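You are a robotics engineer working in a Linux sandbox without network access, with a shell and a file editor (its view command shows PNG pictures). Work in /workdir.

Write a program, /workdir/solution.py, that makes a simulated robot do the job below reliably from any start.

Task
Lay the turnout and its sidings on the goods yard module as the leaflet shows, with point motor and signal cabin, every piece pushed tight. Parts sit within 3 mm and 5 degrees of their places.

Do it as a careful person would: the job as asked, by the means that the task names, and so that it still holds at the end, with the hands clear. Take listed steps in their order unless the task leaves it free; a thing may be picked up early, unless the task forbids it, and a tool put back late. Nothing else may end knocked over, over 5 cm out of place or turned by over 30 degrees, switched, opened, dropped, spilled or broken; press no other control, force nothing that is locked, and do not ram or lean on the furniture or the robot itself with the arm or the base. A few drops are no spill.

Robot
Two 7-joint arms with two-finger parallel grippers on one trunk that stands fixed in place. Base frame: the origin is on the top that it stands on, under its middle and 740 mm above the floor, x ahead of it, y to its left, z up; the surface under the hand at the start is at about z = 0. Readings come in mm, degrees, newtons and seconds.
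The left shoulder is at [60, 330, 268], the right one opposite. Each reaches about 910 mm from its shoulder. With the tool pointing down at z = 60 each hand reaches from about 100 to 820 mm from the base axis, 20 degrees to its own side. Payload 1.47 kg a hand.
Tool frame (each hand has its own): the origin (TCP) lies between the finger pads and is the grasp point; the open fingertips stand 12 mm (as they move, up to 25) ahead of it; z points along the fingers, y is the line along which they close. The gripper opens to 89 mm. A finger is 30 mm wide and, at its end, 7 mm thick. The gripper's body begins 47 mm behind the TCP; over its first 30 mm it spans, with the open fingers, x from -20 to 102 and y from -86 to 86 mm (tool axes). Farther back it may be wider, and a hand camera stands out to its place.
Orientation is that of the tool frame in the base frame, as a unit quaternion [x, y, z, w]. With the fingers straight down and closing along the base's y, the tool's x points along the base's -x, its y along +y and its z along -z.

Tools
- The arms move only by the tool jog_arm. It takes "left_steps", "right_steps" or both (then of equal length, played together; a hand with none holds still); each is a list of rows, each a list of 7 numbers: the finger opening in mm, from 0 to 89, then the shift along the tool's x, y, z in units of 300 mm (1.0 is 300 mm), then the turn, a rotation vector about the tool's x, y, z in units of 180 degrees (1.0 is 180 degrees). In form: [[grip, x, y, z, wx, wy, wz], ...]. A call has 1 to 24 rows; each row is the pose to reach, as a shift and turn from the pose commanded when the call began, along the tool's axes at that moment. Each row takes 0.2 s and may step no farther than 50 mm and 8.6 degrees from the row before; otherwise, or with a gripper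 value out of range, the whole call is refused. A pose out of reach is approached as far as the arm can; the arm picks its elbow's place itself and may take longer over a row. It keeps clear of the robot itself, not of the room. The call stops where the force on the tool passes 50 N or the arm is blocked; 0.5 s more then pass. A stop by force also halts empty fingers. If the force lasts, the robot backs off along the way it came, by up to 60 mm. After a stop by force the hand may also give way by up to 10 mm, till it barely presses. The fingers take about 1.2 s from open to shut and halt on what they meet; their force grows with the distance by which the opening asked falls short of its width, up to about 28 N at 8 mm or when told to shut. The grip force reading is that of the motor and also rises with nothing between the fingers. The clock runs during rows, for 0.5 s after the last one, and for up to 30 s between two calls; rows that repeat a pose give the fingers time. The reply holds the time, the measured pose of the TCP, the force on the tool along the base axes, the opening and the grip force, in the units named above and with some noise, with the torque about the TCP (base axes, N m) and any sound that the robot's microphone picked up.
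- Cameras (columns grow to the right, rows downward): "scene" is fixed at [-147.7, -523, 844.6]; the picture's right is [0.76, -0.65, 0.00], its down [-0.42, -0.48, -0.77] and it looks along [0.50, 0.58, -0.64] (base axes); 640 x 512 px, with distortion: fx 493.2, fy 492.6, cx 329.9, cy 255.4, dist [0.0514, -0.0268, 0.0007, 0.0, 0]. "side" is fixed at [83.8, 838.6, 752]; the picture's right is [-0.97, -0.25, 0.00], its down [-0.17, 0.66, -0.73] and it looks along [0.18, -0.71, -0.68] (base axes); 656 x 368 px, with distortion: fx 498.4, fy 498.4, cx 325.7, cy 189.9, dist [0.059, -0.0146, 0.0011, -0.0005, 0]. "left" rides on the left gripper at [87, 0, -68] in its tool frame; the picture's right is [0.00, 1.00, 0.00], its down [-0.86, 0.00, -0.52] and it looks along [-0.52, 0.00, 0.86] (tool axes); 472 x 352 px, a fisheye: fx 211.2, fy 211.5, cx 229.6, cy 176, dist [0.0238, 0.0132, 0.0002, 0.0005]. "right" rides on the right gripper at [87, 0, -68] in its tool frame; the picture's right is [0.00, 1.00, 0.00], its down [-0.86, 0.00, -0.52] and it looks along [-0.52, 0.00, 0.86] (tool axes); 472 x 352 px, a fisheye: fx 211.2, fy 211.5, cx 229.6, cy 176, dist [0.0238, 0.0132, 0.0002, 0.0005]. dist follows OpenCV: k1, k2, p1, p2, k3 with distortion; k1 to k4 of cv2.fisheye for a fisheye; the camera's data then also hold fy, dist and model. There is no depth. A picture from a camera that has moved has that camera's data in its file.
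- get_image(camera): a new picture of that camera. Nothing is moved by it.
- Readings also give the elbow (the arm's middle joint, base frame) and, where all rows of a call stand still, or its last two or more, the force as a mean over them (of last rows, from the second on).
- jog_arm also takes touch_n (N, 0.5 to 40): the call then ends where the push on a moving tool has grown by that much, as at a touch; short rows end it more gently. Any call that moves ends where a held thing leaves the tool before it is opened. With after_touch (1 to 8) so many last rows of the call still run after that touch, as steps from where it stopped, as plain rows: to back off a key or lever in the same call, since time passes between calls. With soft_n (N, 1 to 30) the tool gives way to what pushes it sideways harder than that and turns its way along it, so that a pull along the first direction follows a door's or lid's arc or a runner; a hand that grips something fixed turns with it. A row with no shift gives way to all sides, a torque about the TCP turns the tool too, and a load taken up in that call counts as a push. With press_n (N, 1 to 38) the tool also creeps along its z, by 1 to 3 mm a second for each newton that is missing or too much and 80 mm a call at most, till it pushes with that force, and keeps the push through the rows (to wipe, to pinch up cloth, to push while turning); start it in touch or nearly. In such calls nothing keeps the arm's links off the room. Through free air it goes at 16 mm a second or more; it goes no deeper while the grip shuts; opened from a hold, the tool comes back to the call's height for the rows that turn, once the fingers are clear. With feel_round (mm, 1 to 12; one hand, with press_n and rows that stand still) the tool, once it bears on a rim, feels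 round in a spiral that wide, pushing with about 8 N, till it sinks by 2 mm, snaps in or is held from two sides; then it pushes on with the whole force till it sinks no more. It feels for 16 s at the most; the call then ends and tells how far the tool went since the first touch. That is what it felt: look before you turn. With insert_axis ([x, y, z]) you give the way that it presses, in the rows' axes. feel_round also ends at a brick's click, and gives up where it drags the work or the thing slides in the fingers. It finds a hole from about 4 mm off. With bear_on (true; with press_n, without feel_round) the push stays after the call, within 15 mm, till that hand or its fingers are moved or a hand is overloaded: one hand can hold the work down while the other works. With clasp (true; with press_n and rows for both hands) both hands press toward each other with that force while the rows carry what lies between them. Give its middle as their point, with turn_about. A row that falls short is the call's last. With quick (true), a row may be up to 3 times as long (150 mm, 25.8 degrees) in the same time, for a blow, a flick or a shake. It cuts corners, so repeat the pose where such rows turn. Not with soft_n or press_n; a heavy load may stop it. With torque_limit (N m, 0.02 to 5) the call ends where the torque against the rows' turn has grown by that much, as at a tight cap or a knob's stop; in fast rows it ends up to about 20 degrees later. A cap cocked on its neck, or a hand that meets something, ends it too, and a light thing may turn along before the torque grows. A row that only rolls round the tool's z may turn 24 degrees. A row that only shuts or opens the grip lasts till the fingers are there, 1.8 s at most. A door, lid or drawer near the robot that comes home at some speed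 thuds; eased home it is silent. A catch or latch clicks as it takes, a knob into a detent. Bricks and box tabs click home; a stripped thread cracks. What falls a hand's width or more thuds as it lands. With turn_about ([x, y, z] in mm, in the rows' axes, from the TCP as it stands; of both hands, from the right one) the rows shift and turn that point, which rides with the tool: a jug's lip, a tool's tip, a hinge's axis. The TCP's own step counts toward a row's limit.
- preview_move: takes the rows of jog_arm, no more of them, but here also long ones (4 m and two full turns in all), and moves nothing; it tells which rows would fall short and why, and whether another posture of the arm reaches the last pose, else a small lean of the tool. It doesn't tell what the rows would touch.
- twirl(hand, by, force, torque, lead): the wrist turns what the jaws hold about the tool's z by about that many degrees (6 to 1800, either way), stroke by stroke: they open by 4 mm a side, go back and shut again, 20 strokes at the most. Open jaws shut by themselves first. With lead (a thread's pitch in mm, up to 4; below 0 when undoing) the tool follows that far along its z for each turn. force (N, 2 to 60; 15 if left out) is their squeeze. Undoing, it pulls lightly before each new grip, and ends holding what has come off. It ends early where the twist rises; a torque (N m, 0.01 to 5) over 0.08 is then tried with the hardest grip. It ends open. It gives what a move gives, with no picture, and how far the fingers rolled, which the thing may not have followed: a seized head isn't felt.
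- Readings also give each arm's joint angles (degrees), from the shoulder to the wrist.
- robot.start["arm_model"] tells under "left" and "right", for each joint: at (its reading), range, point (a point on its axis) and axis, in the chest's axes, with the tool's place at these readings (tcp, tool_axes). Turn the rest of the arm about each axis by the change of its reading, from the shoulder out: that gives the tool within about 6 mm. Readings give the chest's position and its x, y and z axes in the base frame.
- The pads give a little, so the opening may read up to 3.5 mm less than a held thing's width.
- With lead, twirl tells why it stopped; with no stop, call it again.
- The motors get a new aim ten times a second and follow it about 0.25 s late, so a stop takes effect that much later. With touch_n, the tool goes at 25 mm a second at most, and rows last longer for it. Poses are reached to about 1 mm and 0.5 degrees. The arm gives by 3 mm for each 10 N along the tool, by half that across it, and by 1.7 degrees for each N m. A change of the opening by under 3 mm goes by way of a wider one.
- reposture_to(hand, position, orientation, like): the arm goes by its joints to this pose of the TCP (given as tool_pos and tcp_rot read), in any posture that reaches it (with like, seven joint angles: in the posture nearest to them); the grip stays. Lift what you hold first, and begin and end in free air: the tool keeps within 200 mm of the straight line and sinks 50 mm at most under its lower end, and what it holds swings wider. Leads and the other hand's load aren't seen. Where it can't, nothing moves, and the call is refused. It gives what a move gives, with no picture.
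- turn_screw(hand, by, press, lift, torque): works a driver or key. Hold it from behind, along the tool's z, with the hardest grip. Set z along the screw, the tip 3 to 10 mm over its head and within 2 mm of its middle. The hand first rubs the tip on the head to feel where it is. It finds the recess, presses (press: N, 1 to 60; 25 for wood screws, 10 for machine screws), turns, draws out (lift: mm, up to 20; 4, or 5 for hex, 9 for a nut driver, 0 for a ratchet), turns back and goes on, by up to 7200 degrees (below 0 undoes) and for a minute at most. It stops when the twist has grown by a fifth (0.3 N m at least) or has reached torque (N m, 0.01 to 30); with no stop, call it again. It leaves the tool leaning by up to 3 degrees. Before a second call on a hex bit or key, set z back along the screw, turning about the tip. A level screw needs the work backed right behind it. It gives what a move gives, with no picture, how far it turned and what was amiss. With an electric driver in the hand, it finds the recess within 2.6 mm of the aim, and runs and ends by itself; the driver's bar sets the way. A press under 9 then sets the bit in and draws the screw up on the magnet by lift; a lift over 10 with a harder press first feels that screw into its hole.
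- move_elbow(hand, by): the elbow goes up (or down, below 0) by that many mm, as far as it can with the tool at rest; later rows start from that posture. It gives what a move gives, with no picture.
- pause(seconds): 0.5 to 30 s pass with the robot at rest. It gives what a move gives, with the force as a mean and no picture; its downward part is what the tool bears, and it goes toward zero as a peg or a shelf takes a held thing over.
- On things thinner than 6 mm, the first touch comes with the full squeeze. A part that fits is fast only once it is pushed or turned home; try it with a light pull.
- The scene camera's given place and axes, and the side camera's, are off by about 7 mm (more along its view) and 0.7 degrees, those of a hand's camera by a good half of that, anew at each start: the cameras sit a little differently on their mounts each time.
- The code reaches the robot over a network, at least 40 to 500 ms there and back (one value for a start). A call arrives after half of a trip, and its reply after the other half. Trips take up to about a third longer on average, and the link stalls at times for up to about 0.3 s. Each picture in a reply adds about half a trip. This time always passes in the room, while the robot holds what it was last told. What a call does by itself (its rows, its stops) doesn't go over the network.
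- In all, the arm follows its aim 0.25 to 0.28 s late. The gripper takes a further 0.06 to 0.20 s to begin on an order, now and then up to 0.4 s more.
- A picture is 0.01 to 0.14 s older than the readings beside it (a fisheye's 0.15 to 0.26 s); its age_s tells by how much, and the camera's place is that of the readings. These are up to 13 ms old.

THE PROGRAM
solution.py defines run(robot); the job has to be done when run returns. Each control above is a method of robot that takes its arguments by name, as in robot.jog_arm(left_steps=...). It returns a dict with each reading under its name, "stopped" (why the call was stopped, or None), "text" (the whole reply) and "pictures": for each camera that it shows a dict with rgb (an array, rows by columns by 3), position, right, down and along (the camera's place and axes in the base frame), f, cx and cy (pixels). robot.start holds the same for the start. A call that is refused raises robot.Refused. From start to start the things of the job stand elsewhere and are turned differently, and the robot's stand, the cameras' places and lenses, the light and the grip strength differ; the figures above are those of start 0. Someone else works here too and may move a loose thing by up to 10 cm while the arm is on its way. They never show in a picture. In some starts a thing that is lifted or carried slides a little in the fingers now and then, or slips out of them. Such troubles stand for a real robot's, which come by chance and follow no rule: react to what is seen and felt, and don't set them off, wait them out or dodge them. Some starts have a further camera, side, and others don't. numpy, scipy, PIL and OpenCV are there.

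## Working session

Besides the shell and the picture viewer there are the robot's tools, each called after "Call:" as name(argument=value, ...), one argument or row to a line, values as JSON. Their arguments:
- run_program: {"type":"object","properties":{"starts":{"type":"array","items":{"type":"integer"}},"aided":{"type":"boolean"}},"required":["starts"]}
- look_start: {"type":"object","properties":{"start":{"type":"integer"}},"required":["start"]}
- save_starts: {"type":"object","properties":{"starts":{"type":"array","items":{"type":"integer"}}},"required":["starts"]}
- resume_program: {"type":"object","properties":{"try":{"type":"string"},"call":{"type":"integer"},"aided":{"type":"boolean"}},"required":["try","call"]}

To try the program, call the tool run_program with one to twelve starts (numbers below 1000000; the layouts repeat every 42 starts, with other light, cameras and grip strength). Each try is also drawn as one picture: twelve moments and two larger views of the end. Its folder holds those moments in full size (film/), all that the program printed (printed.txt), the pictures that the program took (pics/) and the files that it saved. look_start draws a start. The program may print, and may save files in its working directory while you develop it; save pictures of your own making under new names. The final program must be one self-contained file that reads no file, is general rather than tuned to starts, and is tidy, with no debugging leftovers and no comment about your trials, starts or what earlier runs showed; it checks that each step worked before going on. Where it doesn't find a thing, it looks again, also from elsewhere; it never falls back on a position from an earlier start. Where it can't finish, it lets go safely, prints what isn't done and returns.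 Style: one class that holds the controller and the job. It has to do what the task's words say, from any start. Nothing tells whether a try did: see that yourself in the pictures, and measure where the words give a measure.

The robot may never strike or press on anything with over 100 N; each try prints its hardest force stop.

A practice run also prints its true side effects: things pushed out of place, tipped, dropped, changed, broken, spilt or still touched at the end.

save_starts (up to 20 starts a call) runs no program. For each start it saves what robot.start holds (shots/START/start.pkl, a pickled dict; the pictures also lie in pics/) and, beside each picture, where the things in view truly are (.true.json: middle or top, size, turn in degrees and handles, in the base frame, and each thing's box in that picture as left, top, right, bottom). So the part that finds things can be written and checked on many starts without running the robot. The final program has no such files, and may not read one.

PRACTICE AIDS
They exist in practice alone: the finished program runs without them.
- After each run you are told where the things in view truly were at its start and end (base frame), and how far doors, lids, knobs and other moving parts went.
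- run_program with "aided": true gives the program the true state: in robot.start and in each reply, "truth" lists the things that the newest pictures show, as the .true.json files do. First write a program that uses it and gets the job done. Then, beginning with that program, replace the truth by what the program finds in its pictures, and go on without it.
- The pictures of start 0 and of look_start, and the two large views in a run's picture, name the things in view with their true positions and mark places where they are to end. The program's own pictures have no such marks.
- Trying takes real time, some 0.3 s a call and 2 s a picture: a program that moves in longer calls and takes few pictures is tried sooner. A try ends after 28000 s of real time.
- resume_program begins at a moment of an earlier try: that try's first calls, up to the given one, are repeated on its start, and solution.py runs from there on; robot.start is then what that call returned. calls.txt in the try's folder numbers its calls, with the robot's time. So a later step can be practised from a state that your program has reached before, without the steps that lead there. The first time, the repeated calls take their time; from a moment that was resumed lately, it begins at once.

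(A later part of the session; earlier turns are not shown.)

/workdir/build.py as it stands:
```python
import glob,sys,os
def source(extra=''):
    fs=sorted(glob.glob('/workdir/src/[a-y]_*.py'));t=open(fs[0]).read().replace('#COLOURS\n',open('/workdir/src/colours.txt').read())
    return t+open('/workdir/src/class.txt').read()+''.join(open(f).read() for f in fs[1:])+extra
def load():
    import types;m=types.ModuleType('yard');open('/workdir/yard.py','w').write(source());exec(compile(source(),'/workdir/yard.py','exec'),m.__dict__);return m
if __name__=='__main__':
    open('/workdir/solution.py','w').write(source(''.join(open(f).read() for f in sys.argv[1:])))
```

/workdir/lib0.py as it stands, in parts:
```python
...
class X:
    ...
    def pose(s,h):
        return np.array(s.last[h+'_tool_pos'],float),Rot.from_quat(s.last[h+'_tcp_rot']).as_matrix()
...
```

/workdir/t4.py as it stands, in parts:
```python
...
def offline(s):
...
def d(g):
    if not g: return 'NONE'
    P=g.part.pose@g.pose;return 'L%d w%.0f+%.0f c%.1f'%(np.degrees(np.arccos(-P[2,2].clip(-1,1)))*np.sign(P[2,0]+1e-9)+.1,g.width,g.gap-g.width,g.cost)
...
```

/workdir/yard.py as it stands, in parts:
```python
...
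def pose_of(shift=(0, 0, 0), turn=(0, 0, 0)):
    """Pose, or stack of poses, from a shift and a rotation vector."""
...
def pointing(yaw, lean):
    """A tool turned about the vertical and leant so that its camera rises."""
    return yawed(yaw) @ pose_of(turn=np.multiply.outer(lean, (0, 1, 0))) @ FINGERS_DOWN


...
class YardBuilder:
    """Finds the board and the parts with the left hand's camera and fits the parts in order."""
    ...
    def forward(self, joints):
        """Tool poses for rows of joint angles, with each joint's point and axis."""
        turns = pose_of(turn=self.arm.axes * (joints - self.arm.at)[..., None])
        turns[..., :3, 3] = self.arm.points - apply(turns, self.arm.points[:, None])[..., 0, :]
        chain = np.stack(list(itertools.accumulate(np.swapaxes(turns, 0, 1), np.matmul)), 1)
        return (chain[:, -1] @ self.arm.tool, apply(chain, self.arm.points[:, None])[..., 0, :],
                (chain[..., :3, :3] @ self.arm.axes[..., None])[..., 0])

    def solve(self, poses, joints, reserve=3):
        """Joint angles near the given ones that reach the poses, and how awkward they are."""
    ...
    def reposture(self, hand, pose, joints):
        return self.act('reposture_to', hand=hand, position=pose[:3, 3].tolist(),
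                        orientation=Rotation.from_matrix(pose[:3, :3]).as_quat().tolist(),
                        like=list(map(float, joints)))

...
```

View /workdir/start0/pics/000_side.png

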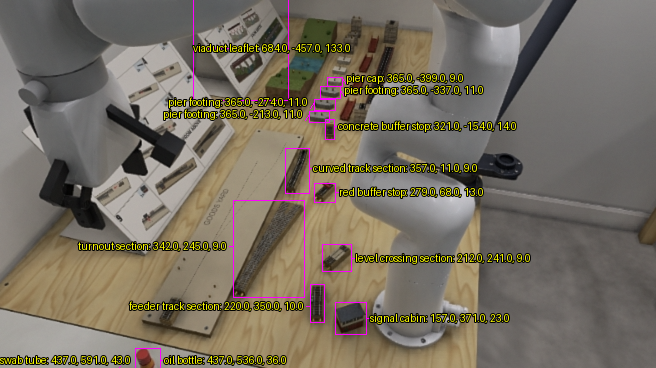

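```bash
cd /workdir; grep -n -B3 -A12 "?? \[408. 427. 131" runs/024_start25/log.txt | sed -E 's/ +/ /g; s/F \[[^]]*\]//' | cut -c1-160
cat > exp11.py <<'E'


np.set_printoptions(suppress=True, linewidth=200, precision=0)
def run(robot):
    b = YardBuilder(robot)
    b.reposture('right', pose_of((190, -420, 440)) @ pointing(145, 0), (-35, -45, 0, 130, 0, 85, 0))
    def go(tag, pose, like):
        try:
            k = dict(like=list(map(float, like))) if like is not None else {}
            r = robot.reposture_to(hand='left', position=pose[:3, 3].tolist(), orientation=Rotation.from_matrix(pose[:3, :3]).as_quat().tolist(), **k)
            print(tag, 'ok', None if like is None else np.array(like), np.array(r['left_joint angles']), r['clock']); return True
        except robot.Refused as e: print(tag, 'NO', None if like is None else np.array(like), e); return False
    A = pose_of((370, 288, 187)) @ pointing(0, 0); ja = [40, -33, -30, 150, -18, 60, -157]
    for z in (187, 110):
        B = pose_of((553 if z > 150 else 491, 328, z)) @ pointing(0, 0 if z > 150 else 15)
        for seed in ([-56, 27, 61, 119, -24, 65, -161], [56, 27, -61, 119, 24, 65, 161], [56, 0, -40, 130, -24, 65, -161], None):
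            go('home', A, ja)
            j = None
            if seed: j, c = b.solve(B[None], seed); j = j[0]; print('cost', c)
            go('B%d' % z, B, j)
E
python build.py exp11.py
```

```text
263- jog 503 {'touch_n': 4} [174.9, 405.8, 46.1] [-0. -0.6 -0.1] [-38 -24 28 173 -3 55 155]  o 37.0 
264- jog 504 [175.0, 405.8, 46.2] [ 0.1 -0.6 -0. ] [-38 -24 28 173 -3 55 155]  o 28.0 
265- jog 506 [174.8, 407.4, 131.6] [-0.1 1. 0.3] [-34 -42 23 167 -1 79 148]  o 28.0 
266: ?? [408. 427. 131.] it found no way there; nothing moved
267- !! refused reposture_to
268- rep 506 [174.8, 407.4, 131.6] 285.0 [-34 -42 23 167 -1 79 148]  o 28.0 
269- jog 507 [174.3, 407.1, 176.1] [-0.6 0.7 -0.2] [-34 -47 21 162 -2 88 145]  o 28.0 
270- ?? [408. 427. 176.] it found no way there; nothing moved
271- !! refused reposture_to
272- rep 507 [174.3, 407.1, 176.1] 279.0 [-34 -47 21 162 -2 88 145]  o 28.0 
273- jog 508 [175.5, 406.8, 222.6] [0.6 0.4 1.3] [-35 -49 19 156 -4 97 143]  o 28.0 
274- !! the signal cabin slipped out of the fingers
275- rep 512 [335.5, 394.1, 228.9] 73.0 [-26 -61 -1 169 25 53 -57]  o 17.9 ['heard: thud', 'stopped (left hand): the held thing left the tool; the commanded pos
276-TROUBLE the signal cabin slipped out of the fingers
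277- jog 515 [335.1, 394.2, 229.8] [-0.4 0.1 0.9] [-26 -61 -1 169 25 53 -57]  o 23.3 
278- jog 516 [335.1, 394.2, 229.7] [-0.4 0.1 0.8] [-26 -61 -1 169 25 53 -57]  o 88.8 
```

Call:
run_program(
  starts=[23],
)

```text
start 23: the program ran to its end; ended at 92 s after 17 calls; force stops 0; side effects: none; picture: runs/029_start23/film.png
truly, at the start (base frame, mm): feeder track section middle [164.0, 341.0, 10.0], turned 26.0 degrees; turnout section middle [328.0, 287.0, 9.0], turned 10.0 degrees; level crossing section middle [244.0, 171.0, 9.0], turned 2.0 degrees; red buffer stop middle [249.0, -19.0, 13.0], turned 15.0 degrees; curved track section middle [339.0, 48.0, 9.0], turned -10.0 degrees; concrete buffer stop middle [316.0, -82.0, 14.0], turned -33.0 degrees; point motor middle [192.0, 240.0, 9.0], turned 177.0 degrees; signal cabin middle [183.0, 39.0, 23.0], turned 104.0 degrees; oil bottle middle [437.0, 536.0, 36.0], turned -90.0 degrees; swab tube middle [437.0, 591.0, 43.0], turned -90.0 degrees; rail cleaner bottle middle [437.0, 652.0, 48.0], turned -90.0 degrees; goods yard leaflet middle [642.0, 64.0, 133.0], turned -83.0 degrees; grey cleaning caddy middle [187.0, 615.0, 12.0], turned -90.0 degrees; pier footing middle [365.0, -212.0, 11.0], turned -91.0 degrees; stone abutment middle [250.0, -214.0, 31.0], turned 94.0 degrees; red polishing cloth middle [478.0, 821.0, 21.0]
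truly, at the end (base frame, mm): feeder track section middle [164.0, 341.0, 10.0], turned 26.0 degrees; turnout section middle [328.0, 287.0, 9.0], turned 10.0 degrees; level crossing section middle [244.0, 171.0, 9.0], turned 2.0 degrees; red buffer stop middle [249.0, -19.0, 13.0], turned 15.0 degrees; curved track section middle [339.0, 48.0, 9.0], turned -10.0 degrees; concrete buffer stop middle [316.0, -82.0, 14.0], turned -33.0 degrees; point motor middle [192.0, 240.0, 9.0], turned 177.0 degrees; signal cabin middle [183.0, 39.0, 23.0], turned 104.0 degrees; oil bottle middle [437.0, 536.0, 36.0], turned -90.0 degrees; swab tube middle [437.0, 591.0, 43.0], turned -90.0 degrees; goods yard leaflet middle [642.0, 64.0, 133.0], turned -83.0 degrees; rail cleaner bottle middle [437.0, 652.0, 48.0], turned -90.0 degrees; grey cleaning caddy middle [187.0, 615.0, 12.0], turned -90.0 degrees; track deck middle [242.0, -457.0, 8.0], turned -90.0 degrees; girder span middle [297.0, -393.0, 8.0], turned -92.0 degrees
home ok [  40  -33  -30  150  -18   60 -157] [  39.  -33.  -29.  150.  -18.   60. -157.] 12.1
cost [3.]
B187 ok [ -64.   17.   69.  115.  -19.   60. -166.] [ -63.   17.   68.  115.  -18.   60. -166.] 15.2
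home ok [  40  -33  -30  150  -18   60 -157] [  40.  -33.  -30.  150.  -18.   60. -157.] 18.2
cost [3.]
B187 ok [ 65.  17. -69. 115.  19.  60. 166.] [ 65.  17. -70. 115.  18.  60. 166.] 25.6
home ok [  40  -33  -30  150  -18   60 -157] [  40.  -33.  -30.  150.  -18.   60. -157.] 33.0
cost [inf]
B187 ok [ 47.  10. -49. 116.   9.  58. 174.] [ 46.  10. -48. 116.   9.  58. 174.] 40.5
home ok [  40  -33  -30  150  -18   60 -157] [  40.  -33.  -30.  150.  -18.   61. -156.] 48.0
B187 ok None [ -56.   13.   60.  115.  -13.   59. -170.] 50.9
home ok [  40  -33  -30  150  -18   60 -157] [  40.  -33.  -30.  150.  -18.   60. -157.] 53.8
cost [2.]
B110 ok [ -57.   26.   62.  119.  -23.   67. -162.] [ -56.   25.   61.  118.  -22.   67. -162.] 56.7
home ok [  40  -33  -30  150  -18   60 -157] [  40.  -33.  -30.  150.  -18.   60. -156.] 59.8
cost [2.]
B110 ok [ 57.  25. -62. 119.  23.  67. 162.] [ 58.  26. -63. 119.  23.  67. 162.] 67.1
home ok [  40  -33  -30  150  -18   60 -157] [  40.  -33.  -30.  150.  -18.   60. -157.] 74.4
cost [3.]
B110 ok [ 43.  18. -45. 119.  13.  64. 170.] [ 43.  18. -45. 119.  14.  64. 170.] 81.8
home ok [  40  -33  -30  150  -18   60 -157] [  40.  -33.  -30.  150.  -18.   60. -157.] 89.2
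B110 ok None [ 111.  -50.  -97.  116.  -46.   80. -145.] 91.6
```

```bash
cd /workdir; export OMP_NUM_THREADS=1; cat > /tmp/d4.py <<'E'
import sys,re,glob; sys.path.insert(0,'/workdir')
from t4 import *
np.set_printoptions(suppress=True,precision=0,linewidth=200)
b=offline(23)
def stats(a,c):
    T=b.forward(np.linspace(a,c,40))[0];up=T[0,2,:3];tilt=np.degrees(np.arccos((T[:,2,:3]@up).clip(-1,1)))
    zt=np.degrees(np.arccos(-T[:,2,2]));P=T[:,:3,3]
    return np.array([tilt.max(),tilt[-1],zt.max(),max(zt[0],zt[-1]),min(P[0,2],P[-1,2])-P[:,2].min(),abs(a-c).max()])
out=[]
for f in sorted(glob.glob('runs/0[12][0-9]_*/log.txt')):
    held=False;last=None
    for l in open(f):
        if "touch_n': 4" in l: held=True
        if "touch_n': 3" in l or "touch_n': 10" in l or 'TROUBLE' in l: held=False
        m=re.match(r'\s+(jog|rep) \d+ .*?\[(-?[\d.]+), (-?[\d.]+), (-?[\d.]+)\].*\[\s*((?:-?\d+\s*){7})\] F .* o ([\d.]+)(.*)',l)
        if not m: continue
        j=np.array(m.group(5).split(),float)
        if m.group(1)=='rep' and held and abs(j-last).max()>3 and 'stopped' not in l: out.append((stats(last,j),f[5:-8]))
        last=j
print(len(out))
for k in (0,2,4,5):
    print(k);[print(*r) for r in sorted(out,key=lambda r:-r[0][k])[:4]]
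print('refused')
print(stats(np.array([46,-24,-39,157,-14,58,-160.]),np.array([-56.4,26.6,61.3,119.3,-24,65.4,-161])))
print(stats(np.array([40,-33,-30,150,-18,60,-157.]),np.array([-64.,17,69,115,-19,60,-166])))
a=np.array([-34,-42,23,167,-1,79,148.]);T=b.forward(a[None])[0][0]
E
python /tmp/d4.py; grep -n "GRASP sig" runs/024_start25/log.txt
```

```text
201
0
[ 89.  89.  60.  60.   9. 176.] 024_start25
[ 40.   1.  25.  16.  11. 307.] 024_start11
[ 37.   2.  22.  16.   0. 314.] 017_start1
[22.  1. 36. 31. 20. 92.] 024_start9
2
[ 89.  89.  60.  60.   9. 176.] 024_start25
[ 4.  1. 46. 46.  0. 52.] 017_start4
[ 8.  1. 46. 46.  1. 53.] 023_start10
[11.  1. 46. 46.  4. 56.] 017_start15
4
[22.  1. 36. 31. 20. 92.] 024_start9
[15.  1. 22. 15. 17. 62.] 024_start25
[ 15.   0.  14.   1.  15. 102.] 017_start27
[  5.   0.   5.   0.  15. 315.] 017_start0
5
[  5.   0.   5.   0.  15. 315.] 017_start0
[  5.   0.   5.   0.  14. 315.] 028_start0
[ 37.   2.  22.  16.   0. 314.] 017_start1
[ 40.   1.  25.  16.  11. 307.] 024_start11
refused
[ 19.   0.  26.  15.  25. 102.]
[ 19.   1.  19.   1.  26. 104.]
255:GRASP sig(170.6 407.4 -102.4) yaw -12 lean 30 w28.0 o37.0 cost5.0 [ 0.  -0.8 36.7] to [407.9 422.6]
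299:GRASP sig(254.1 170.5 173.5) yaw 83 lean -30 w28.0 o42.0 cost5.2 [-0.  -9.5 36.8] to [407.9 422.6]
```

```bash
cd /workdir; sed -n '298,335p' runs/028_start22/log.txt | sed -E 's/ +/ /g' | cut -c1-220; grep -n -E "force|N\b" runs/028_start22/log.txt | grep -v "touch_n" | cut -c1-300 | head; grep -n -B12 -A3 "did not close" runs/028_start14/log.txt | sed -E 's/ +/ /g' | cut -c1-200
```

```text
 fit poi [70, 71] q1.59 s3936 d [1.5 0.4 3.7] [-4.3 -8.4 2. ]
 fit poi [70, 71] q1.79 s4207 d [ 0.9 -0.4 -0.8] [ -1.3 -20.3 7. ]
REST [0.0, 0.0, 1.0] [ 95.9 228.4 7.8] False
 fit poi [70, 71] q2.60 s6397 d [0. 0. 0.] [ 0. 0. -0.]
 fit poi [70, 71] q2.32 s5718 d [ 0. -0.1 0. ] [ 0. 0. -0.2]
GRASP poi(102.1 230.1 -164.4) yaw 106 lean -30 w14.0 o28.0 cost7.0 [-0. 17.4 11.9] to [180. 137.3]
 jog 594 [151.1, 167.6, 78.9] [ 0.4 -0.5 -0.1] [ 46 -29 26 168 5 58 153] F [0.6, -0.1, 0.1] o 28.0 
 rep 598 [101.3, 208.2, 95.7] 1.0 [ 71 -30 2 168 0 72 -2] F [-0.5, 0.4, 0.3] o 28.0 
 fit poi [72] q2.32 s2093 d [0.1 0. 0. ] [0. 0. 0.3]
 fit poi [70, 71, 72] q2.57 s8489 d [-0.1 -0. 0. ] [ 0. 0. -0.2]
 jog 601 [102.1, 208.1, 76.1] [ 0.7 -0.4 0.2] [ 71 -26 2 169 0 67 -2] F [0.1, -1.1, 0.0] o 28.0 
 jog 604 {'touch_n': 4} [101.2, 208.0, 36.1] [-0.2 -0.5 0.2] [ 70 -16 2 171 0 55 -2] F [-0.6, 0.4, 0.6] o 28.0 
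 jog 606 [101.1, 208.2, 36.0] [-0.3 -0.3 0.1] [ 70 -16 2 171 0 55 -2] F [0.3, -0.6, -0.4] o 13.9 
 jog 607 [100.9, 208.5, 48.2] [-0.5 0. 0.2] [ 70 -20 2 170 0 59 -2] F [-0.1, 1.0, 0.0] o 13.9 
 jog 610 [180.6, 116.1, 58.5] [ 0.6 -0.3 0.5] [ 67 -1 2 150 -12 60 -12] F [0.3, 0.0, 0.7] o 13.9 
 jog 614 {'touch_n': 3} [179.8, 115.7, 35.9] [-0.2 -0.7 3.9] [ 67 3 2 150 -13 56 -11] F [0.0, -0.3, 1.2] o 13.9 ["stopped in row 21 lies on the row's line, as far along as the tool got"]
 jog 615 [179.8, 115.7, 35.9] [-0.2 -0.7 -0. ] [ 67 3 2 150 -13 56 -11] F [0.6, -0.5, -0.1] o 28.1 
 jog 616 [181.1, 115.9, 96.6] [ 1.1 -0.5 0.7] [ 66 -7 3 148 -11 68 -14] F [0.5, -0.5, -0.9] o 28.1 
 rep 618 [212.5, 228.2, 123.5] 1.0 [ 40 -35 1 164 -6 69 -16] F [-0.8, 0.0, 0.2] o 28.1 
 rep 623 [169.4, 93.4, 88.3] 1.0 [ 66 -28 -1 169 -1 39 -144] F [-0.2, -0.3, -0.2] o 28.1 
 fit poi [73, 74] q2.46 s6292 d [-0.7 -0.1 0. ] [0. 0. 0.7]
 fit poi [73, 74] q1.40 s3593 d [-0. 0.1 1.1] [ 0. 0. -0.]
 fit poi [73, 74] q-0.00 s-14 d [ 0. -2.4 -0.1] [-0.4 0. -0. ]
 fit poi [73, 74] q-0.61 s-1279 d [ 0.6 0. -0.7] [ 0. -0.5 -0. ]
 fit poi [73, 74] q-0.62 s-1305 d [-0.2 0. -0.3] [ 0. 0.1 -0. ]
 fit poi [73, 74] q1.05 s2700 d [ 0.8 -2.6 0. ] [0. 0. 0.4]
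 fit poi [73, 74] q2.50 s6325 d [-0. -0. -0.5] [0.3 1.4 0.2]
 fit poi [73, 74] q1.51 s3774 d [0.7 0. 0.4] [-0.3 -0.3 0.5]
 fit poi [73, 74] q1.64 s3980 d [ 0.4 -0. 4.7] [ 0.2 5.1 -0.1]
REST [0.0, 0.0, 1.0] [180.1 136.4 7.8] False
 fit poi [73, 74] q2.46 s6293 d [0. 0. 0.] [0. 0. 0.2]
 fit poi [73, 74] q2.31 s5911 d [-0. 0. 0.] [0. 0. 0.2]
GRASP poi(186.6 136.3 179.7) yaw 180 lean -15 w42.0 o51.0 cost3.7 [-0.1 0. 10.9] to [439. 277.9]
 jog 632 [169.4, 93.5, 88.3] [-0.1 -1. 0.3] [ 66 -28 -1 169 -1 39 -144] F [0.2, -0.6, 0.4] o 50.8 
 rep 637 [178.4, 135.7, 89.5] 1.0 [ 50 -28 0 167 14 52 39] F [-0.4, -0.1, 0.5] o 50.8 
 fit poi [75] q2.37 s3713 d [-0.4 0. 0. ] [0. 0. 0.1]
 fit poi [73, 74, 75] q2.45 s9957 d [ 0.3 -0. 0. ] [ 0. 0. -0.3]
 jog 640 [178.2, 136.0, 69.4] [-0.2 -0.4 -0.1] [ 50 -23 0 168 16 46 38] F [-0.5, 0.2, -0.1] o 50.8 
345:   jog 664 {'press_n': 15} [442.0, 278.0, 39.0] [ 1.5  0.1 -7.9] [  50    4  -41  158    2    5 -172] F [-3.8, -0.5, 6.8] o 41.9 ['the left tool went since the first touch: [0.8, 0.3, -7.5]', 'stops so far: 1, the hardest at 57 N', 'stopped in row 2 (left hand): the force on the tool passed its 
346:   jog 665  [441.4, 277.7, 66.1] [-0.6 -0.3 -0.5] [  51   -5  -47  158  -21   12 -156] F [0.4, -0.4, -0.2] o 41.9 ['stops so far: 1, the hardest at 57 N']
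347:   jog 667  [440.1, 223.0, 63.8] [-0.4  0.1 -0.5] [  53   -2  -39  156  -23   12 -144] F [-0.4, -0.2, -0.5] o 41.9 ['stops so far: 1, the hardest at 57 N']
348:   jog 668  [440.3, 223.0, 63.9] [-0.2  0.1 -0.1] [  53   -2  -39  156  -23   12 -144] F [-0.6, -0.1, -1.0] o 41.9 ['stops so far: 1, the hardest at 57 N']
350:   jog 674  [440.6, 223.5, 40.3] [ 0.1  0.6 -0. ] [  52    5  -36  156  -13    6 -151] F [-0.3, -0.7, -0.7] o 51.4 ['stops so far: 1, the hardest at 57 N']
351:   jog 675  [440.3, 224.4, 101.1] [-0.2  1.5  0.8] [  52  -11  -39  154  -29   21 -141] F [-0.7, -0.5, 0.8] o 51.4 ['stops so far: 1, the hardest at 57 N']
352:   pau 676  [440.6, 224.6, 101.2]  [  52  -11  -39  154  -28   21 -141] F [1.1, 0.3, -0.9] o 51.4 ['stops so far: 1, the hardest at 57 N']
355:   pau 678  [440.6, 224.6, 101.3]  [  52  -11  -39  154  -28   21 -141] F [-0.5, 0.3, 0.0] o 51.4 ['stops so far: 1, the hardest at 57 N']
356:   jog 679  [440.6, 224.6, 101.2] [0.1 1.7 0.9] [  52  -11  -39  154  -28   21 -141] F [0.4, 0.0, 0.6] o 56.0 ['stops so far: 1, the hardest at 57 N']
357:   jog 680  [440.6, 223.5, 131.1] [0.1 0.6 1.1] [  52  -16  -37  153  -29   29 -141] F [0.6, 0.1, 0.5] o 56.0 ['stops so far: 1, the hardest at 57 N']
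118- rep 271 [169.8, -124.7, 120.5] 6.0 [ 72 0 5 144 16 17 152] F [0.1, 0.2, 0.2] o 30.6 
119- rep 275 [298.1, -181.6, 85.9] 1.0 [ 64 28 1 104 -1 48 125] F [-0.4, 0.3, 0.2] o 30.6 
120- fit red [28, 29] q2.47 s9993 d [-0.6 0.5 0. ] [0. 0. 0.1]
121- fit red [28, 29] q1.32 s5345 d [ 0.5 -1.6 0. ] [ 0. 0. -0.3]
122-GRASP red(258.7 -56.6 -25.2) yaw 65 lean 0 w22.0 o36.0 cost1.4 [ -0. -22. 9.] to [456. -25.9]
123- jog 280 [298.1, -181.6, 85.9] [-1.1 0.1 0.1] [ 64 28 1 104 -1 48 125] F [0.1, 0.4, 0.0] o 36.0 
124- rep 284 [256.5, -59.0, 88.4] 7.0 [ 56 6 7 135 -1 39 -51] F [0.1, -0.3, 0.8] o 36.0 
125- fit red [30] q2.25 s3742 d [0.2 1. 0. ] [0. 0. 0.1]
126- fit red [28, 29, 30] q2.40 s13584 d [-0.2 -0.8 0. ] [ 0. 0. -0.]
127- jog 287 [257.1, -59.3, 68.0] [-0.4 0.1 0.2] [ 56 9 7 135 -2 35 -51] F [-0.3, 0.0, 0.1] o 36.0 
128- jog 290 {'touch_n': 4} [256.5, -58.9, 27.1] [-1. 0.5 -0.7] [ 61 15 2 136 -1 29 -51] F [1.0, -0.1, 0.3] o 36.0 
129- jog 292 [256.6, -59.0, 27.2] [-0.9 0.4 -0.6] [ 61 15 2 136 -1 29 -51] F [-0.1, -0.4, 0.3] o 12.1 
130:TROUBLE the fingers did not close on the red buffer stop as expected
131- jog 294 [256.6, -59.0, 27.2] [-0.9 0.4 -0.6] [ 61 15 2 136 -1 29 -51] F [0.4, 0.7, 0.0] o 16.7 
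132- jog 297 [259.1, -59.0, 130.6] [1.6 0.4 0.6] [ 60 2 3 132 0 46 -52] F [0.5, 0.3, -0.3] o 16.7 
133- jog 298 [259.0, -59.1, 130.4] [1.5 0.3 0.4] [ 60 2 3 132 0 46 -52] F [-0.4, 0.0, 0.5] o 88.7 
```

```bash
cd /workdir; sed -n '336,347p' runs/028_start22/log.txt | sed -E 's/ +/ /g' | cut -c1-520; sed -n '358,392p' runs/028_start22/log.txt | grep -v "^ *rep\|fit poi" | sed -E 's/ +/ /g; s/..stops so far[^N]*N..//' | cut -c1-200; sed -n '140,165p' runs/028_start14/log.txt | grep -E "FOUND|GRASP|REST"
```

```text
 jog 643 {'touch_n': 4} [178.7, 136.1, 30.0] [ 0.3 -0.3 0.5] [ 52 -13 -1 169 20 36 33] F [-0.1, 0.5, -0.4] o 50.8 
 jog 644 [178.7, 136.1, 30.0] [ 0.3 -0.3 0.5] [ 52 -13 -1 169 20 36 33] F [0.3, 0.4, -0.4] o 41.9 
 jog 646 [178.6, 135.9, 42.2] [ 0.2 -0.5 0.2] [ 51 -17 0 169 18 39 35] F [-0.1, 0.2, -0.5] o 41.9 
 jog 650 [284.4, 158.2, 45.3] [ 0. -0.4 -0.6] [ 49 -12 -15 165 4 28 -33] F [0.1, -0.4, -0.2] o 41.9 
 jog 653 [372.6, 208.1, 69.1] [ 0. -0. -0.2] [ 50 -12 -32 161 -14 24 -92] F [0.4, -0.6, -0.3] o 41.9 
 jog 657 [440.3, 277.6, 64.5] [-0.2 -0.3 0.2] [ 51 -4 -47 158 -23 10 -154] F [0.5, -0.4, -0.3] o 41.9 
 jog 658 [440.4, 277.5, 64.4] [-0.1 -0.4 0.4] [ 51 -4 -47 158 -23 10 -154] F [0.7, -1.2, -0.6] o 41.9 
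 jog 659 {'touch_n': 3} [440.5, 277.6, 51.1] [-0. -0.3 0.1] [ 54 0 -48 159 -14 7 -160] F [-0.4, 0.2, -1.3] o 41.9 
 jog 661 {'touch_n': 10} [440.8, 277.8, 46.9] [ 0.3 -0.1 11.9] [ 54 1 -47 159 -10 6 -163] F [-1.3, 1.3, 1.8] o 41.9 ["stopped in row 7 lies on the row's line, as far along as the tool got"]
 jog 664 {'press_n': 15} [442.0, 278.0, 39.0] [ 1.5 0.1 -7.9] [ 50 4 -41 158 2 5 -172] F [-3.8, -0.5, 6.8] o 41.9 ['the left tool went since the first touch: [0.8, 0.3, -7.5]', 'stops so far: 1, the hardest at 57 N', 'stopped in row 2 (left hand): the force on the tool passed its limit at 57 N (the readings are from after the stop); the commanded pose is now the mea']
 jog 665 [441.4, 277.7, 66.1] [-0.6 -0.3 -0.5] [ 51 -5 -47 158 -21 12 -156] F [0.4, -0.4, -0.2] o 41.9 ['stops so far: 1, the hardest at 57 N']
 jog 667 [440.1, 223.0, 63.8] [-0.4 0.1 -0.5] [ 53 -2 -39 156 -23 12 -144] F [-0.4, -0.2, -0.5] o 41.9 ['stops so far: 1, the hardest at 57 N']
 jog 681 [440.6, 223.4, 131.1] [0.1 0.5 1.1] [ 52 -16 -37 153 -29 29 -141] F [-0.3, 0.1, 0.8] o 88.9 
 jog 682 [440.2, 223.6, 146.5] [-0.3 0.7 0.7] [ 51 -19 -36 152 -29 32 -141] F [-0.8, -0.1, 0.3] o 88.9 
 pau 688 [333.4, 643.5, 195.9] [-44 -13 -2 138 -10 48 50] F [0.2, -0.4, -0.2] o 88.9 
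 pau 690 [333.4, 513.2, 195.3] [-30 -30 1 152 -10 54 67] F [-0.6, 0.8, -1.2] o 88.9 
 pau 694 [333.4, 383.3, 195.3] [ -5 -38 2 156 -10 62 91] F [0.6, -0.4, 0.4] o 88.9 
 pau 696 [333.5, 254.1, 195.8] [ 22 -33 0 152 -10 65 117] F [-0.5, -1.4, -0.6] o 88.9 
 pau 699 [333.9, 124.2, 196.1] [ 41 -17 1 139 -8 65 135] F [0.3, -0.2, -0.2] o 88.9 
 pau 701 [333.5, -5.6, 195.1] [ 45 1 9 120 -7 67 147] F [-0.2, 0.0, -0.1] o 88.9 
 pau 704 [333.3, -136.0, 195.5] [ 60 22 2 92 -6 75 154] F [0.4, 0.0, -0.7] o 88.9 
FOUND board [390. 117.2] -0.0 poi(431.9 223.2 0.0) sig(119.6 -36.1 145.1)
== point motor
 pau 713 [396.3, 146.2, 100.0] [ 28 -4 1 145 0 39 149] F [0.5, 0.2, 0.1] o 88.9 
 pau 717 [412.6, 174.6, 118.1] [ 29 -6 -5 144 -1 42 54] F [0.2, 0.1, -1.0] o 88.9 
REST [0.0, 0.0, 1.0] [438.3 223.3 19.8] False
GRASP poi(431.8 223.3 0.2) yaw 0 lean -15 w42.0 o51.0 cost3.0 [-0.1 0. 10.9] to [439. 277.9]
FOUND board [439.9 117.6] 0.03 red(270.0 -120.5 -22.2) cur(349.1 -94.2 -4.4) con(177.5 -94.0 -28.0) poi(183.4 7.5 -83.9) sig(178.1 278.4 -111.4)
REST [0.0, 0.0, 1.0] [ 268.9 -123.7    8.1] False
GRASP red(270.2 -120.6 -23.5) yaw 66 lean 0 w22.0 o36.0 cost1.3 [  0. -22.   9.] to [456.  -25.9]
```

```bash
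cd /workdir; grep -H -B1 "press_n" runs/0[12][0-9]_*/log.txt | sed -E 's/ +/ /g; s/runs.//; s/.log.txt//; s/lies on the row.s line, as far along as the tool got//' | cut -c1-330; grep -h "touch_n': 10" runs/02[2-8]_*/log.txt | grep -E "\[4[0-9]{2}\.[0-9], [0-9.]+, (4[0-9]|5[0-9])\.[0-9]\]" | sed -E 's/ +/ /g; s/lies on the row.s line, as far along as the tool got//' | grep -E "o (41|42|27|28|13|14)\." | cut -c1-190 | tail -14
```

```text
023_start22- jog 551 {'touch_n': 10} [440.2, 278.1, 43.2] [-0.3 -0.2 8.3] [ 46 2 -39 159 -9 5 -163] F [-0.8, 0.1, 1.7] o 42.1 ["stopped in row 10 "]
023_start22: jog 553 {'press_n': 15} [440.2, 277.9, 42.2] [-0.3 -0.4 -1. ] [ 46 2 -39 159 -9 4 -163] F [-0.2, -0.2, 1.2] o 42.1 ['the left tool went since the first touch: [-0.2, -0.2, -0.7]', 'heard: snap', 'stopped in row 2 (left hand): it sank and bears again, or is held from two sides; the commanded pose is now the measured 
--
023_start22- jog 637 {'touch_n': 10} [355.6, 322.8, 62.0] [-0.1 0.1 12.8] [ 16 -21 -26 175 -36 11 -155] F [0.3, 0.3, 0.9] o 43.7 ["stopped in row 9 "]
023_start22: jog 641 {'press_n': 15} [355.8, 322.5, 54.4] [ 0.1 -0.2 -7.6] [ 13 -18 -22 174 -39 8 -151] F [1.1, -1.5, -1.6] o 43.7 ['the left tool went since the first touch: [-0.2, -0.3, -7.6]', 'heard: snap', 'stopped in row 2 (left hand): it sank and bears again, or is held from two sides; the commanded pose is now the measur
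--
024_start25- jog 582 {'touch_n': 10} [408.3, 399.0, 55.1] [ 0.4 -0.2 13.5] [ 49 20 -30 142 -55 60 154] F [0.1, -0.9, 0.0] o 27.9 ["stopped in row 7 "]
024_start25: jog 586 {'press_n': 15} [407.9, 399.3, 47.2] [ 0. 0.1 -7.9] [ 49 24 -30 140 -55 61 156] F [0.6, 0.9, 1.3] o 27.9 ['the left tool went since the first touch: [0.0, -0.1, -7.6]', 'heard: snap', 'stopped in row 2 (left hand): it sank and bears again, or is held from two sides; the commanded pose is now the measured one
--
028_start22- jog 661 {'touch_n': 10} [440.8, 277.8, 46.9] [ 0.3 -0.1 11.9] [ 54 1 -47 159 -10 6 -163] F [-1.3, 1.3, 1.8] o 41.9 ["stopped in row 7 "]
028_start22: jog 664 {'press_n': 15} [442.0, 278.0, 39.0] [ 1.5 0.1 -7.9] [ 50 4 -41 158 2 5 -172] F [-3.8, -0.5, 6.8] o 41.9 ['the left tool went since the first touch: [0.8, 0.3, -7.5]', 'stops so far: 1, the hardest at 57 N', 'stopped in row 2 (left hand): the force on the tool passed its limit at 57 N (the readings are from 
 jog 597 {'touch_n': 10} [407.8, 569.8, 57.5] [-0. -0.3 7.2] [-31 6 -1 144 -31 25 -95] F [-0.5, 0.1, -0.2] o 27.4 ['heard: snap', "stopped in row 14 "]
 jog 551 {'touch_n': 10} [440.2, 278.1, 43.2] [-0.3 -0.2 8.3] [ 46 2 -39 159 -9 5 -163] F [-0.8, 0.1, 1.7] o 42.1 ["stopped in row 10 "]
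 jog 650 {'touch_n': 10} [490.6, 328.2, 42.2] [-0.6 0. 7.3] [ -49 32 52 121 -29 58 -159] F [-0.3, 0.5, 1.3] o 42.1 ['heard: snap', "stopped in row 13 "]
 jog 690 {'touch_n': 10} [407.8, 372.5, 53.9] [-0.1 0.4 7.2] [ -6 -2 -1 153 0 29 83] F [0.5, 0.1, 0.3] o 27.8 ['heard: snap', "stopped in row 15 "]
 jog 490 {'touch_n': 10} [484.7, 278.2, 43.2] [ 0.1 -0. 6.9] [ 28 12 -17 160 8 -20 4] F [0.1, 0.1, 0.4] o 41.7 ['heard: snap', "stopped in row 15 "]
 jog 528 {'touch_n': 10} [407.7, 331.6, 58.7] [-0.3 0.1 7. ] [ -7 3 -8 147 42 47 -138] F [-0.1, 0.3, 0.8] o 28.3 ['heard: snap', "stopped in row 15 "]
 jog 478 {'touch_n': 10} [436.7, 278.1, 41.1] [0. 0. 7.2] [ 45 2 -38 160 -10 4 -163] F [0.3, 0.9, 1.4] o 42.1 ['heard: snap', "stopped in row 12 "]
 jog 480 {'touch_n': 10} [491.2, 378.3, 42.8] [0.1 0.1 7.5] [ 45 33 -54 120 29 58 153] F [-0.5, 0.1, 1.1] o 41.9 ['heard: snap', "stopped in row 15 "]
 jog 582 {'touch_n': 10} [408.3, 399.0, 55.1] [ 0.4 -0.2 13.5] [ 49 20 -30 142 -55 60 154] F [0.1, -0.9, 0.0] o 27.9 ["stopped in row 7 "]
 jog 552 {'touch_n': 10} [484.8, 278.1, 43.5] [-0.2 -0.2 7.2] [ 65 19 -46 140 133 2 -108] F [-0.7, 0.7, 0.9] o 41.9 ['heard: snap', "stopped in row 14 "]
 jog 595 {'touch_n': 10} [408.0, 332.2, 58.1] [0.2 0.3 7. ] [ 50 8 -64 146 48 52 -143] F [-1.0, -0.5, 1.0] o 28.2 ['heard: snap', "stopped in row 12 "]
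 jog 661 {'touch_n': 10} [440.8, 277.8, 46.9] [ 0.3 -0.1 11.9] [ 54 1 -47 159 -10 6 -163] F [-1.3, 1.3, 1.8] o 41.9 ["stopped in row 7 "]
 jog 748 {'touch_n': 10} [440.1, 278.2, 41.9] [-1. 0.3 7.4] [ 11 2 -5 159 -15 5 -159] F [-0.3, -0.4, -3.0] o 41.8 ['heard: snap', 'stops so far: 1, the hardest at 57 N', "stopped in row 12 "
 jog 1156 {'touch_n': 10} [489.2, 308.0, 47.2] [ 0.3 -0.3 7.1] [ 6 11 -3 137 1 32 92] F [0.2, 0.7, 0.2] o 14.1 ['heard: snap', "stopped in row 15 "]
```

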